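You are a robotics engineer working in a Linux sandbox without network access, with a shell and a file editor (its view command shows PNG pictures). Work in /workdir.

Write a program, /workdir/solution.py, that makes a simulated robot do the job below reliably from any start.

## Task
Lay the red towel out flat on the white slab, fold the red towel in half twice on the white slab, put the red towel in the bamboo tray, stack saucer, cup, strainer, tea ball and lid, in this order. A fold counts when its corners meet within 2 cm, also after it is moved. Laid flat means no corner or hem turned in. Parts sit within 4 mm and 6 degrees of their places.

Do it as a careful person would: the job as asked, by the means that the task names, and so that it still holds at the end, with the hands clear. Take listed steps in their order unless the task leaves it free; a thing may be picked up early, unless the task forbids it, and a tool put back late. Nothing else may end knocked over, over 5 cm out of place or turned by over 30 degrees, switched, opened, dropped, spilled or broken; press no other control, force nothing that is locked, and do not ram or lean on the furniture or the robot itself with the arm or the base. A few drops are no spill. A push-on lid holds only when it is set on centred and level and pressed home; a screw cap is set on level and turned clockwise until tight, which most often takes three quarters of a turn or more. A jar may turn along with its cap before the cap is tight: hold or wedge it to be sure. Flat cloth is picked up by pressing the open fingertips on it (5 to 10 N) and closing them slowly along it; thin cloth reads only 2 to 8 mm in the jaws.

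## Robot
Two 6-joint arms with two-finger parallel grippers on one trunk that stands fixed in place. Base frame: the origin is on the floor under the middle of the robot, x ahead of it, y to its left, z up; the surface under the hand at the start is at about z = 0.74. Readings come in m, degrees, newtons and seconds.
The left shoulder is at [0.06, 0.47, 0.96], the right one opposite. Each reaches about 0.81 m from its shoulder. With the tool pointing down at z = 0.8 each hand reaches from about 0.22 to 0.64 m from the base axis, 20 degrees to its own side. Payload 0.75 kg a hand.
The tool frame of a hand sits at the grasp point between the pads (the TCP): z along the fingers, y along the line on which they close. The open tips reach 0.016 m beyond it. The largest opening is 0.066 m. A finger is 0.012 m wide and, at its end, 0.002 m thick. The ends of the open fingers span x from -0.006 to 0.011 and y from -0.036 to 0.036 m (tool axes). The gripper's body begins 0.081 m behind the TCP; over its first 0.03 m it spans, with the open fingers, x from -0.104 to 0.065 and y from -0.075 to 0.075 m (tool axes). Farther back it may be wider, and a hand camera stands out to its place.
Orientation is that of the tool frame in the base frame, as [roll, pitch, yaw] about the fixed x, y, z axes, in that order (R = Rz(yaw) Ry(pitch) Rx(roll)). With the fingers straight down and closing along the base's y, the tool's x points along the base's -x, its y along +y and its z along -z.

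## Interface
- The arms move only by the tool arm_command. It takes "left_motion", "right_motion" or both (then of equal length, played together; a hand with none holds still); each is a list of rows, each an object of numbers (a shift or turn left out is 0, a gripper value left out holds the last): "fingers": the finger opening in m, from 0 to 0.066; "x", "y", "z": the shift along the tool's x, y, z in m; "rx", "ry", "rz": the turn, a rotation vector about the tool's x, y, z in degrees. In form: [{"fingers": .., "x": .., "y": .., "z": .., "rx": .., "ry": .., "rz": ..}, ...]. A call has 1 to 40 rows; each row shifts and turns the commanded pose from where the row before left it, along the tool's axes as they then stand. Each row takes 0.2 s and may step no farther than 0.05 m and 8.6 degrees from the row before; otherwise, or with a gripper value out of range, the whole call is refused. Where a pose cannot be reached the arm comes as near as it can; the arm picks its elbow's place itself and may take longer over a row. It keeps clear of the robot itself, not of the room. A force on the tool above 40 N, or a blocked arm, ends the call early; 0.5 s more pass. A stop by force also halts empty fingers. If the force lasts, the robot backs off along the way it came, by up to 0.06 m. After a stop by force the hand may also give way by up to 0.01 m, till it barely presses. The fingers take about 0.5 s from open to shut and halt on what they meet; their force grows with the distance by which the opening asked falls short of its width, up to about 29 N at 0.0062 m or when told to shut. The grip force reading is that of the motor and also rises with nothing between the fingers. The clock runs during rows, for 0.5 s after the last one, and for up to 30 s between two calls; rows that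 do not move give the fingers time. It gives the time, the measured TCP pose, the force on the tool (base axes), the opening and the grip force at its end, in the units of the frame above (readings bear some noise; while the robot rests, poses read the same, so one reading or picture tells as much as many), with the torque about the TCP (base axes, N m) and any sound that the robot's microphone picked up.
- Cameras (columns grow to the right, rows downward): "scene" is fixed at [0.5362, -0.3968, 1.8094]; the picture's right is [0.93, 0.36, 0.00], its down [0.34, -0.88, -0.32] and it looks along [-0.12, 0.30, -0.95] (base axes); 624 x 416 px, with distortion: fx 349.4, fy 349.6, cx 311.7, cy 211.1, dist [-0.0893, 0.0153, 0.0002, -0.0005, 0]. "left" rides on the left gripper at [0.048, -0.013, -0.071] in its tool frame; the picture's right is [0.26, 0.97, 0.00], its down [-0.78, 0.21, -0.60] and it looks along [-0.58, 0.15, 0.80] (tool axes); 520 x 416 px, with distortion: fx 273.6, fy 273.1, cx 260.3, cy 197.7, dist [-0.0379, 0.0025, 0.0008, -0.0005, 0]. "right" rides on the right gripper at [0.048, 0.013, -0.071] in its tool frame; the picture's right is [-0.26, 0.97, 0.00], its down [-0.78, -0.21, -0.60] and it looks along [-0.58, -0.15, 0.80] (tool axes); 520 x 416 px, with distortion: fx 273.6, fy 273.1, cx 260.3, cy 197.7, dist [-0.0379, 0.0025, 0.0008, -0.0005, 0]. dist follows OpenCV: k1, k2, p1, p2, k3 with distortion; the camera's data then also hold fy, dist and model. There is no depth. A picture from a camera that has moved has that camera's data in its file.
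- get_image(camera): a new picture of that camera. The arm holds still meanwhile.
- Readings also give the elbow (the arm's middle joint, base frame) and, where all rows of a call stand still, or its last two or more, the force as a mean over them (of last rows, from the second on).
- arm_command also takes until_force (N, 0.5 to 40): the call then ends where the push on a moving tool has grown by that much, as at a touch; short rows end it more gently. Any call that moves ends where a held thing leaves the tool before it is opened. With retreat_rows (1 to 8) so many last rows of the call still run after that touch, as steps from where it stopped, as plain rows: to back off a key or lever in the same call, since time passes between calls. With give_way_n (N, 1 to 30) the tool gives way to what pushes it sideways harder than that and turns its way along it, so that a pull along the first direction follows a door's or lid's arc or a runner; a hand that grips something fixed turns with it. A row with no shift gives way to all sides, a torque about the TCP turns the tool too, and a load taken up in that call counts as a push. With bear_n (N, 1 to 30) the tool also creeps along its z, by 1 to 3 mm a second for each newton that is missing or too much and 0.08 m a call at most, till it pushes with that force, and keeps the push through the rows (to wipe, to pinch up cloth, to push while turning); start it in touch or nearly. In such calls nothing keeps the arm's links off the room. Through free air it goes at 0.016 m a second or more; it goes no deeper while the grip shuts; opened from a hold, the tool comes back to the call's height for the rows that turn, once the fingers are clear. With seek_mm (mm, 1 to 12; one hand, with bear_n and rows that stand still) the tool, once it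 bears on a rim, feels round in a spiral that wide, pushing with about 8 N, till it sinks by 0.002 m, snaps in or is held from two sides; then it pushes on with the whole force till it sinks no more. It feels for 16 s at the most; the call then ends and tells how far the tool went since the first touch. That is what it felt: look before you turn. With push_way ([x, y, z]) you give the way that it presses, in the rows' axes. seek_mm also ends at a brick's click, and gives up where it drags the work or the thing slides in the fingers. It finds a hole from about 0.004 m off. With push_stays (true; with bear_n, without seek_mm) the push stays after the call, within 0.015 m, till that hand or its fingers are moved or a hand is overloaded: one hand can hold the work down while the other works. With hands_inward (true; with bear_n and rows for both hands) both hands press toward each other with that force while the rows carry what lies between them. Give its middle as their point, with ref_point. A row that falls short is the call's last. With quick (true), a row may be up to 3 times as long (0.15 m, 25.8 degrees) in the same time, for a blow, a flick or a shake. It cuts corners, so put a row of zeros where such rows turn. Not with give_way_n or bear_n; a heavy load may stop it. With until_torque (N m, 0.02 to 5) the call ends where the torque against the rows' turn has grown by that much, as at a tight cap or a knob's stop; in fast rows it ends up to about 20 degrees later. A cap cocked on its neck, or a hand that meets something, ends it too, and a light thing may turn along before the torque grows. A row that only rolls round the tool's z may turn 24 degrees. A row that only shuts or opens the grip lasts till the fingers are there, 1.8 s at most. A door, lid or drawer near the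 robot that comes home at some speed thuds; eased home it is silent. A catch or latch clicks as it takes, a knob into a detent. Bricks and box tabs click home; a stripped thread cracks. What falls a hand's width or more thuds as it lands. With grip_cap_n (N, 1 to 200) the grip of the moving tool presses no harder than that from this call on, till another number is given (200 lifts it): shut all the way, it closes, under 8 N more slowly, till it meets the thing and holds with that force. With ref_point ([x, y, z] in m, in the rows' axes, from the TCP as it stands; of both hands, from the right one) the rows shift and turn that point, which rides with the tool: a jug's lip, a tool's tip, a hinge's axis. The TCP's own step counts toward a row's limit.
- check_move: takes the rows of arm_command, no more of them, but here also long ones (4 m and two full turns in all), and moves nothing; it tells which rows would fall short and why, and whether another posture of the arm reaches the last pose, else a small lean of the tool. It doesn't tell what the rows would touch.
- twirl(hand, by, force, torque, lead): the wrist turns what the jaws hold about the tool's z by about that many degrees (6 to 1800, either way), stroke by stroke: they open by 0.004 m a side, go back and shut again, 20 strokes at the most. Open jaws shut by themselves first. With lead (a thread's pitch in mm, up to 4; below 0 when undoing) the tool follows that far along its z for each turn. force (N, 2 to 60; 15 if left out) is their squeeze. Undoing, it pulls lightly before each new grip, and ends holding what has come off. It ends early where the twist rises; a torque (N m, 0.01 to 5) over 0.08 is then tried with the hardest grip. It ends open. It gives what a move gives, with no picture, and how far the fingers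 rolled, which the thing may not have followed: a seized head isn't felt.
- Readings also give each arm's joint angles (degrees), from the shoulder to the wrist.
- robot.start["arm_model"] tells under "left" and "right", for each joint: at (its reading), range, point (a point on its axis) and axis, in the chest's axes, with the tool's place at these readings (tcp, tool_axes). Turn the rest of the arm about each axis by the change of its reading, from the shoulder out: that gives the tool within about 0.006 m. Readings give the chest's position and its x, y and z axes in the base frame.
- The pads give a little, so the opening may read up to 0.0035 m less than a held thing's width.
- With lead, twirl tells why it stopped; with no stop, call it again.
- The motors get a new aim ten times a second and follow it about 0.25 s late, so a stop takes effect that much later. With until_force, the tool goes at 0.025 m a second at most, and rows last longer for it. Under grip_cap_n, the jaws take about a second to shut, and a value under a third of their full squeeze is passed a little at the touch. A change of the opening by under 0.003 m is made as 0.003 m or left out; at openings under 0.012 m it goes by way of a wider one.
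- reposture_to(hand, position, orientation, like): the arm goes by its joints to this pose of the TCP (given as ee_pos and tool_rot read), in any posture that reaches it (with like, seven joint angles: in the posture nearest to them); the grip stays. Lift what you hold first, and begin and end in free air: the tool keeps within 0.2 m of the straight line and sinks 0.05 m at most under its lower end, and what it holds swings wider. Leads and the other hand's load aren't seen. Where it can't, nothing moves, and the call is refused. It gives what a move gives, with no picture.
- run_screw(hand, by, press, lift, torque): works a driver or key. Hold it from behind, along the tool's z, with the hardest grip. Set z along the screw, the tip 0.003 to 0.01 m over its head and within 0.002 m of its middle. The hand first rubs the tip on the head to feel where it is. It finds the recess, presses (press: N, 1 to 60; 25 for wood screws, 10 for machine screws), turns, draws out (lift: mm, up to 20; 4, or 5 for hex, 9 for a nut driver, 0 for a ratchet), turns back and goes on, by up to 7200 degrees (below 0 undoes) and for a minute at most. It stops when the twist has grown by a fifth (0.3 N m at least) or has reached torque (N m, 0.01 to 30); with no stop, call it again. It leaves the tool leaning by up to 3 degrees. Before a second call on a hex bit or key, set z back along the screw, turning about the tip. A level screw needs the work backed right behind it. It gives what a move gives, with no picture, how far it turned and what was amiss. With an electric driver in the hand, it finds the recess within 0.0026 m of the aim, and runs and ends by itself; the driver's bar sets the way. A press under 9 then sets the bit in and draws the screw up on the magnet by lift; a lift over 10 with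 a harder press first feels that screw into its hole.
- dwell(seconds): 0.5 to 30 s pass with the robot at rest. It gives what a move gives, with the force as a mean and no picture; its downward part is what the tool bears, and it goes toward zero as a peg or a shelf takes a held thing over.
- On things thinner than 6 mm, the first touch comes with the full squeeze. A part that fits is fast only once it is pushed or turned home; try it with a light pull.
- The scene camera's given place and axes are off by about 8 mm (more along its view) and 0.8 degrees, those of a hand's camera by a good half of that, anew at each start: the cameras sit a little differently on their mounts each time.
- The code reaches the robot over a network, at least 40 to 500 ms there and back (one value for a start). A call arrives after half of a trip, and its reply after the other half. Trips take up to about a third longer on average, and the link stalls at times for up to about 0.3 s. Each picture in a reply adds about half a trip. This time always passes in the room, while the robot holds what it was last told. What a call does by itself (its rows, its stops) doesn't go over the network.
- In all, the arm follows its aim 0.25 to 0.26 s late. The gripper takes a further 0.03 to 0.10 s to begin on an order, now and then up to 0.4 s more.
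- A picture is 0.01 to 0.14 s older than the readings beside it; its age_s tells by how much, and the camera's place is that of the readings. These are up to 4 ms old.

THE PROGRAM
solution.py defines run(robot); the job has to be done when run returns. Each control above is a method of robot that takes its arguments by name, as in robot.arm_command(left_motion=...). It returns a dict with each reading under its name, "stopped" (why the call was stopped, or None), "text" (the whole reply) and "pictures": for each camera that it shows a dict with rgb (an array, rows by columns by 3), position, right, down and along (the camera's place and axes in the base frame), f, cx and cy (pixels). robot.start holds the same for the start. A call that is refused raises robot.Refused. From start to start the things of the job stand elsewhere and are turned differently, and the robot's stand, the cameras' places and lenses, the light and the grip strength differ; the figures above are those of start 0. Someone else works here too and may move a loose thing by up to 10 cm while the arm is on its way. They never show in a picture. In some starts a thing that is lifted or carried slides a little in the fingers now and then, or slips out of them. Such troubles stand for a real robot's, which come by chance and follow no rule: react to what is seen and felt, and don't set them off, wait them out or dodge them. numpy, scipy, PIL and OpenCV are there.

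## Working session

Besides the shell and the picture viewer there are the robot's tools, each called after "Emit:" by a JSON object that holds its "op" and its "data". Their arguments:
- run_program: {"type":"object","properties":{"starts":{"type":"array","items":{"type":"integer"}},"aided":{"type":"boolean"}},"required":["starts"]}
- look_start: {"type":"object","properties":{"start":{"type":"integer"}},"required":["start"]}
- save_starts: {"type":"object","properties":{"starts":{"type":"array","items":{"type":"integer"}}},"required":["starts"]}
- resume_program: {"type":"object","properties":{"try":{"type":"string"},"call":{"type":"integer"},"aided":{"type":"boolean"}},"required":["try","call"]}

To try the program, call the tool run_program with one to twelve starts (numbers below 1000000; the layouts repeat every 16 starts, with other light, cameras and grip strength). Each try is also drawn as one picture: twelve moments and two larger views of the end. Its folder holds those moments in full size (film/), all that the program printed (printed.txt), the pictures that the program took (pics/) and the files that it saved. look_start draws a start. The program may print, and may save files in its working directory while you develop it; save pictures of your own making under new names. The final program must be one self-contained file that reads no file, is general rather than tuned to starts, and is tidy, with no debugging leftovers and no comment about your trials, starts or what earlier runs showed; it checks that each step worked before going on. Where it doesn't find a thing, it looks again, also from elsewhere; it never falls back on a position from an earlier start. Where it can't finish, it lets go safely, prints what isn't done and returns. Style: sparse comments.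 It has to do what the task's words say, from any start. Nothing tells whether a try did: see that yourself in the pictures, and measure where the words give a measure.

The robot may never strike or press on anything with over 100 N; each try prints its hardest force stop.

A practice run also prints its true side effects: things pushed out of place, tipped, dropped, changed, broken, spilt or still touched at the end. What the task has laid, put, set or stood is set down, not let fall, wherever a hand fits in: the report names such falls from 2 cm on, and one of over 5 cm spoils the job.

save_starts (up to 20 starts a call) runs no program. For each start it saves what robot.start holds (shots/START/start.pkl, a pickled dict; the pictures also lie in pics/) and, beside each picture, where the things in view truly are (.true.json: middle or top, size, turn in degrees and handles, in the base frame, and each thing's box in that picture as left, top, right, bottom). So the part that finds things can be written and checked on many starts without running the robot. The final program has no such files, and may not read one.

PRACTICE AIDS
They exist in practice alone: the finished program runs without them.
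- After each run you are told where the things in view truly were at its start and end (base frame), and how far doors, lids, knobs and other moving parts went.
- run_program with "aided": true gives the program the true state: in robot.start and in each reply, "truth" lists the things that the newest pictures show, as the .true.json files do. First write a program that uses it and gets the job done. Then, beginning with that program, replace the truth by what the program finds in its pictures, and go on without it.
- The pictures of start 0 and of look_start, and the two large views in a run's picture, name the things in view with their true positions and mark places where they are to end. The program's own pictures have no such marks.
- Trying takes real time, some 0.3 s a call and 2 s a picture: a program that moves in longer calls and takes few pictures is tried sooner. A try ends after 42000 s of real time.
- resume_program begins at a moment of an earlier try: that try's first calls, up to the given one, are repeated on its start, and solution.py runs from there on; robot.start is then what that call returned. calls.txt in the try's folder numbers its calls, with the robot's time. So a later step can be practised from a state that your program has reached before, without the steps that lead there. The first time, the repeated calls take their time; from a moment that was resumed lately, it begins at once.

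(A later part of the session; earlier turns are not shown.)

```bash
cd /workdir && ls && wc -l src/*.py | tail -80 && cat mk.sh && cat src/base.py
```

```text
__pycache__
after.py
an1.py
an2.py
an3.py
an4.py
an5.py
an6.py
an7.py
an8.py
callat.py
cat2.py
dog.txt
dry.py
f2.sh
first.py
g.py
hg.py
hv.py
hz.py
k1.py
lay.py
lib.py
mk.sh
mont.py
off.py
old
pics
pin.py
pv.py
raw.py
runs
sh.py
shots
solution.py
src
start0
sum.sh
t1.py
t10.py
t11.py
t12.py
t13.py
t14.py
t15.py
t16.py
t17.py
t2.py
t3.py
t4.py
t5.py
t6.py
t7.py
t8.py
t9.py
tv.py
v
variant.txt
z.py
zh.py
zz.py
   291 src/base.py
   120 src/calib.py
   118 src/cam.py
   207 src/cloth.py
   145 src/dev.py
    28 src/e1.py
    28 src/e10.py
    29 src/e11.py
    33 src/e12.py
    15 src/e13.py
    29 src/e14.py
    27 src/e15.py
    30 src/e16.py
    32 src/e17.py
    23 src/e18.py
    20 src/e19.py
    53 src/e2.py
    17 src/e20.py
    15 src/e21.py
    38 src/e22.py
    29 src/e23.py
    23 src/e24.py
    11 src/e25.py
    31 src/e26.py
    21 src/e27.py
    13 src/e28.py
    16 src/e29.py
    17 src/e3.py
    23 src/e30.py
    23 src/e31.py
    16 src/e32.py
    36 src/e33.py
    14 src/e34.py
     4 src/e35.py
    26 src/e36.py
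    18 src/e4.py
     7 src/e40.py
    10 src/e41.py
    24 src/e42.py
    17 src/e43.py
    37 src/e44.py
    15 src/e45.py
     7 src/e46.py
    26 src/e47.py
    38 src/e48.py
     7 src/e49.py
    44 src/e5.py
    21 src/e50.py
    28 src/e51.py
    31 src/e52.py
    34 src/e53.py
    15 src/e54.py
    53 src/e6.py
    22 src/e7.py
    35 src/e8.py
     8 src/e9.py
   301 src/flat.py
   229 src/fold.py
   173 src/fold_old.py
   181 src/parts.py
   304 src/tea.py
   311 src/tea_roll.py
   151 src/towel.py
    68 src/tray.py
    73 src/x.py
  3889 total
#!/bin/bash
cd /workdir; f=""; for n in "$@"; do f="$f src/$n.py"; done; cat $f > solution.py; python3 -m py_compile solution.py && date
from functools import cached_property

import numpy as np
import cv2
from scipy import ndimage, optimize
from scipy.spatial.transform import Rotation as Rot

TIP = np.array([0.003, 0.0, 0.016])     # middle of the fingertips, tool axes
UPPER, FORE, WRIST = np.array([0.0595, 0.0, 0.3]), 0.3, 0.2
LOW = np.radians([-170, -100, 24, -170, 16, -172])
HIGH = np.radians([170, 68, 174, 170, 123, 172])
BAND = np.radians([0.12, 0.7, 0.4, 0.25, 0.22, 0.15])      # how far friction holds a joint behind its order
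STIFF = np.array([45.0, 160, 140, 12, 35, 12])              # N m a radian
BODY_BALLS = [(x, y, -0.089, 0.017) for x in (-0.014, 0.014) for y in (-0.06, -0.03, 0, 0.03, 0.06)] + \
             [(-0.085, 0, -0.115, 0.031), (-0.045, 0, -0.125, 0.02), (0, 0, -0.125, 0.032), (0, 0, -0.16, 0.032)]
FINGER_BALLS = [(0.003, 0.001, 0.011, 0.006), (0.002, 0.005, -0.004, 0.011), (0.001, 0.008, -0.027, 0.018), (0, 0.008, -0.055, 0.027)]
SHUT_FINGERS = np.array([(x, s * y, z) for s in (-1, 1) for xs, y, z in (((-2, 9), 4, 16), ((-12, 14), 17, -14), ((-28, 26), 42, -45)) for x in xs]) / 1000
OPEN = 0.066
SLAB = (0.4, 0.5)
UP = np.array([0.0, 0.0, 1.0])


class Trouble(Exception):
    pass


class Slip(Exception):
    pass


# ---------------------------------------------------------------- geometry

def unit(v):
    v = np.asarray(v, float)
    return v / max(np.linalg.norm(v), 1e-9)


def dist(a, b):
    return float(np.linalg.norm(np.asarray(a)[:2] - np.asarray(b)[:2]))


def heading(v):
    return np.degrees(np.arctan2(v[1], v[0]))


def direction(deg):
    return np.array([np.cos(np.radians(deg)), np.sin(np.radians(deg)), 0.0])


def wrap(angle, period=360.0):
    return (angle + period / 2) % period - period / 2


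def at(p, z):
    return np.array([p[0], p[1], z], float)


def about_y(a):
    c, s = np.cos(a), np.sin(a)
    return np.array([[c, 0, s], [0, 1, 0], [-s, 0, c]])


def about_z(a):
    c, s = np.cos(a), np.sin(a)
    return np.array([[c, -s, 0], [s, c, 0], [0, 0, 1]])


def turned(vector):
    return cv2.Rodrigues(np.array(vector, float))[0]


def turn_between(Ra, Rb):
    return Rot.from_matrix(Ra.T @ Rb).as_rotvec()


def tool(yaw, tilt=0.0, spin=0.0):
    """Fingers down, leaning by tilt toward the heading yaw and closing across it, then spun about their own axis."""
    return about_z(np.radians(yaw)) @ about_y(np.radians(180 - tilt)) @ about_z(np.radians(spin))


# ---------------------------------------------------------------- arms

class Hand:
    """Poses are those of the fingertips' middle; joint vectors are in radians, without the offsets the motors don't see."""

    def __init__(self, name, start):
        self.name, self.side = name, 1.0 if name == 'left' else -1.0
        self.shoulder = np.array(start['chest position'], float) + start['arm_model'][name]['point'][1]
        self.offset, self.shift = np.zeros(6), np.zeros(3)
        self.mount = self.load = None
        self.read(start)
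        self.order = self.aim = self.slack = self.q

    def links(self, q):
        upper = about_z(q[0]) @ about_y(q[1])
        fore = upper @ about_y(q[2])
        R = fore @ about_z(q[3]) @ about_y(q[4]) @ about_z(q[5])
        elbow = self.shoulder + self.shift + upper @ UPPER
        wrist = elbow + FORE * fore[:, 2]
        return elbow, wrist, wrist + WRIST * R[:, 2], R

    def forward(self, q):
        _, _, tcp, R = self.links(q)
        return tcp + R @ TIP, R

    def inverse(self, tip, R, near):
        w = tip - R @ TIP - WRIST * R[:, 2] - self.shoulder - self.shift
        upper, crook = np.linalg.norm(UPPER), np.arctan2(UPPER[0], UPPER[2])
        bend = np.arccos(np.clip((w @ w - upper ** 2 - FORE ** 2) / (2 * upper * FORE), -1, 1))
        rise = np.arctan2(np.hypot(w[0], w[1]), w[2]) - np.arctan2(FORE * np.sin(bend), upper + FORE * np.cos(bend))
        arm = [np.arctan2(w[1], w[0]), rise - crook, bend + crook]
        M = (about_z(arm[0]) @ about_y(arm[1] + arm[2])).T @ R
        a, b, c = np.arctan2(M[1, 2], M[0, 2]), np.arccos(np.clip(M[2, 2], -1, 1)), np.arctan2(M[2, 1], -M[2, 0])
        return near + wrap(np.array(arm + [a, b, c]) - near, 2 * np.pi)

    def read(self, reply):
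        n, s = self.name, -self.side
        j = reply[n + '_joint angles']
        R = Rot.from_euler('xyz', reply[n + '_tool_rot'], degrees=True).as_matrix()
        rough = np.radians([s * j[0], j[1], j[3], s * j[4], j[5], s * j[6]])
        fine = self.inverse(reply[n + '_ee_pos'] + self.shift + R @ TIP, R, rough)
        self.q = fine if np.abs(fine - rough).max() < 0.01 else rough
        self.gap, self.force = reply[n + '_finger_gap'], np.array(reply[n + '_ft_force'], float)

    def order_for(self, aim, gain=1.0):
        """The order that brings the joints to aim: friction holds each a dead band behind its order, at slack."""
        change = aim - self.slack
        moves = np.abs(change) > 0.15 * BAND
        self.slack = np.where(moves, self.slack + change, self.slack)
        self.order = np.where(moves, self.slack + np.sign(change) * BAND - (1 - gain) * change, self.order)
        self.aim = aim
        return self.order

    def row(self, a, b):
        (_, _, p, R), (_, _, p2, R2) = self.links(a), self.links(b)
        return [*map(float, R.T @ (p2 - p)), *map(float, np.degrees(turn_between(R, R2)))]

    def pushing(self, force):
        """The aim at which the soft joints push with this force where the fingertips are held up."""
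        tip = self.forward(self.aim)[0]
        return self.aim + np.array([(self.forward(self.aim + 1e-4 * e)[0] - tip) @ force for e in np.eye(6)]) / 1e-4 / STIFF

    @property
    def pose(self):
        return self.forward(self.q + self.offset)

    @property
    def tip(self):
        return self.pose[0]

    @property
    def goal(self):
        return self.forward(self.aim + self.offset)

    def bearing(self, p):
        return heading(np.asarray(p)[:2] - self.shoulder[:2])

    def reaches(self, tip, R, spare=0.0):
        q = self.inverse(np.asarray(tip, float), R, np.array([0, 0, 1, 0, 1.0, 0]))
        return bool(np.all(q > LOW + np.radians(spare)) and np.all(q < HIGH - np.radians(spare)))

    def tilt_for(self, tip, yaw, wish=0.0):
        """The tilt nearest to wish with which tip is reached with ease, or None."""
        tilts = sorted(np.arange(-45.0, 80.0), key=lambda t: abs(t - wish))
        return next((t for t in tilts if self.reaches(tip, tool(yaw, t), 4)), None)

    def lean(self, tip, yaw=None, wish=0.0):
        yaw = self.bearing(tip) if yaw is None else yaw
        tilt = self.tilt_for(tip, yaw, wish)
        if tilt is None:
            raise Trouble(f'the {self.name} hand does not reach {np.round(tip, 2)}')
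        return tool(yaw, tilt)

    def ease(self, tip, R, spare=4.0):
        """R, leant toward or away from the shoulder by as little as the reach needs."""
        axis = np.cross(direction(self.bearing(tip)), UP)
        for tilt in sorted(np.radians(np.arange(-60.0, 80.0, 2)), key=abs):
            if self.reaches(tip, turned(tilt * axis) @ R, spare):
                return turned(tilt * axis) @ R
        raise Trouble(f'the {self.name} hand does not reach {np.round(tip, 2)}')

    def balls(self, tip, R, gap=OPEN):
        """Centres and radii of balls that fill the hand and the forearm."""
        fingers = [(x, s * (gap / 2 + y), z, r) for s in (-1, 1) for x, y, z, r in FINGER_BALLS]
        own = np.array(BODY_BALLS + fingers + [(0.05, -0.013 * self.side, -0.073, 0.017)])
        elbow, wrist, tcp, _ = self.links(self.inverse(np.asarray(tip, float), R, np.array([0, 0, 1, 0, 1.0, 0])))
        return np.r_[tcp + own[:, :3] @ R.T, np.linspace(wrist, elbow, 7)], np.r_[own[:, 3], [0.035] * 7]


def space(a, b):
    """Least distance between two sets of balls."""
    return float((np.linalg.norm(a[0][:, None] - b[0], axis=2) - a[1][:, None] - b[1]).min())


class Rig:
    def __init__(self, robot):
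        self.robot = robot
        self.left, self.right = Hand('left', robot.start), Hand('right', robot.start)
        self.hands = (self.left, self.right)
        self.last = robot.start
        self.table = 0.74
        self.scene = self.slab = self.slab_yaw = self.border = None
        self.white = {}

    def send(self, tracks, free=True, gain=1.0, **options):
        """tracks: hand -> [(joints, opening)], one a row. True if all rows were played."""
        rows = {h: [] for h in tracks}
        for steps in zip(*tracks.values()):
            before = {h: h.order for h in tracks}
            moves = {h: h.order_for(aim, gain) - before[h] for h, (aim, _) in zip(tracks, steps)}
            for n in range(1, 200):
                parts = [[h.row(before[h] + moves[h] * k / n, before[h] + moves[h] * (k + 1) / n) for k in range(n)] for h in tracks]
                if np.all(np.linalg.norm(np.reshape(parts, (-1, 2, 3)), axis=2) < (0.045, 7.8)):
                    break
            for h, own, (_, opening) in zip(tracks, parts, steps):
                grip = {} if opening is None else {'fingers': float(np.clip(opening, 0, OPEN))}
                rows[h] += [dict(zip(('x', 'y', 'z', 'rx', 'ry', 'rz'), row), **grip) for row in own]
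        played = True
        for k in range(0, len(rows[h]), 40):
            if played:
                self.last = self.robot.arm_command(**{h.name + '_motion': r[k:k + 40] for h, r in rows.items()}, **options)
                played = not (self.last['stopped'] or 'short by' in self.last['text'])
        for h in self.hands:
            h.read(self.last)
        for h in tracks:
            if not played:
                h.order = h.aim = h.slack = h.q
            elif free:
                h.order, h.slack = h.order + h.q - h.slack, h.q
        return played

    def go(self, goals, step=0.03, turn=6.0, rest=0, **options):
        """goals: hand -> (tip, rotation, opening) or a list of such; None keeps a value. The hands move together."""
        goals = {h: g if isinstance(g, list) else [g] for h, g in goals.items()}
        tracks = {h: [] for h in goals}
        now = {h: h.goal for h in goals}
        for k in range(len(next(iter(goals.values())))):
            legs, n = {}, 1
            for h, g in goals.items():
                tip, R, opening = (tuple(g[k]) + (None, None))[:3]
                tip, R = now[h][0] if tip is None else np.asarray(tip, float), now[h][1] if R is None else R
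                legs[h] = (*now[h], tip, turn_between(now[h][1], R), opening)
                n = max(n, np.linalg.norm(tip - now[h][0]) / step, np.degrees(np.linalg.norm(legs[h][3])) / turn)
                now[h] = (tip, R)
            n = int(np.ceil(n - 1e-6))
            for h, (a, Ra, b, w, opening) in legs.items():
                for i in range(1, n + 1):
                    near, tip = (tracks[h][-1][0] if tracks[h] else h.aim) + h.offset, a + (b - a) * i / n
                    q = h.inverse(tip, h.ease(tip, Ra @ turned(w * i / n), 0), near)
                    tracks[h].append((q - h.offset, opening))
        return self.send({h: t + [t[-1]] * rest for h, t in tracks.items()}, **options)

    def settle(self, hands, within=0.0015, tries=3, height=None):
        """Repeats the last aim till the fingertips are there, within that much aside and that height."""
        for _ in range(tries):
            off = [h for h in hands if dist(h.tip, h.goal[0]) > within or abs(h.tip[2] - h.goal[0][2]) > (height or within)]
            if off:
                self.send({h: [(h.aim, None)] * 2 for h in off}, gain=0.5)

    def fingers(self, hands, opening, **options):
        """Moves only the fingers, and waits till they stand."""
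        for _ in range(6):
            before = [h.gap for h in hands]
            self.last = self.robot.arm_command(**{h.name + '_motion': [{'fingers': float(opening)}] for h in hands}, **options)
            for h in self.hands:
                h.read(self.last)
            if all(abs(h.gap - gap) < 0.0004 or abs(h.gap - opening) < 0.001 for h, gap in zip(hands, before)):
                break

    def picture(self, camera):
        return self.robot.get_image(camera=camera)['pictures'][camera]

    def look(self, hand=None):
        return self.place(View(self.picture(hand.name if hand else 'scene'), hand))

    def place(self, view):
        hand = view.hand
        if self.scene is None:
            return view
        view.white = self.white[hand]
        view.clear = np.ones(view.rgb.shape[:2], np.uint8)
        if hand:
            _, _, tcp, R = hand.links(hand.q + hand.offset)
            view.p, view.R = tcp + R @ hand.mount[0], R @ hand.mount[1]
            if hand.gap > 0.02:
                view.clear[hand.fingers] = 0
            else:
                cv2.fillConvexPoly(view.clear, cv2.convexHull(view.pixels(tcp + SHUT_FINGERS @ R.T).astype(np.int32)), 0)
        else:
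            view.p, view.R = self.scene
        return view
```

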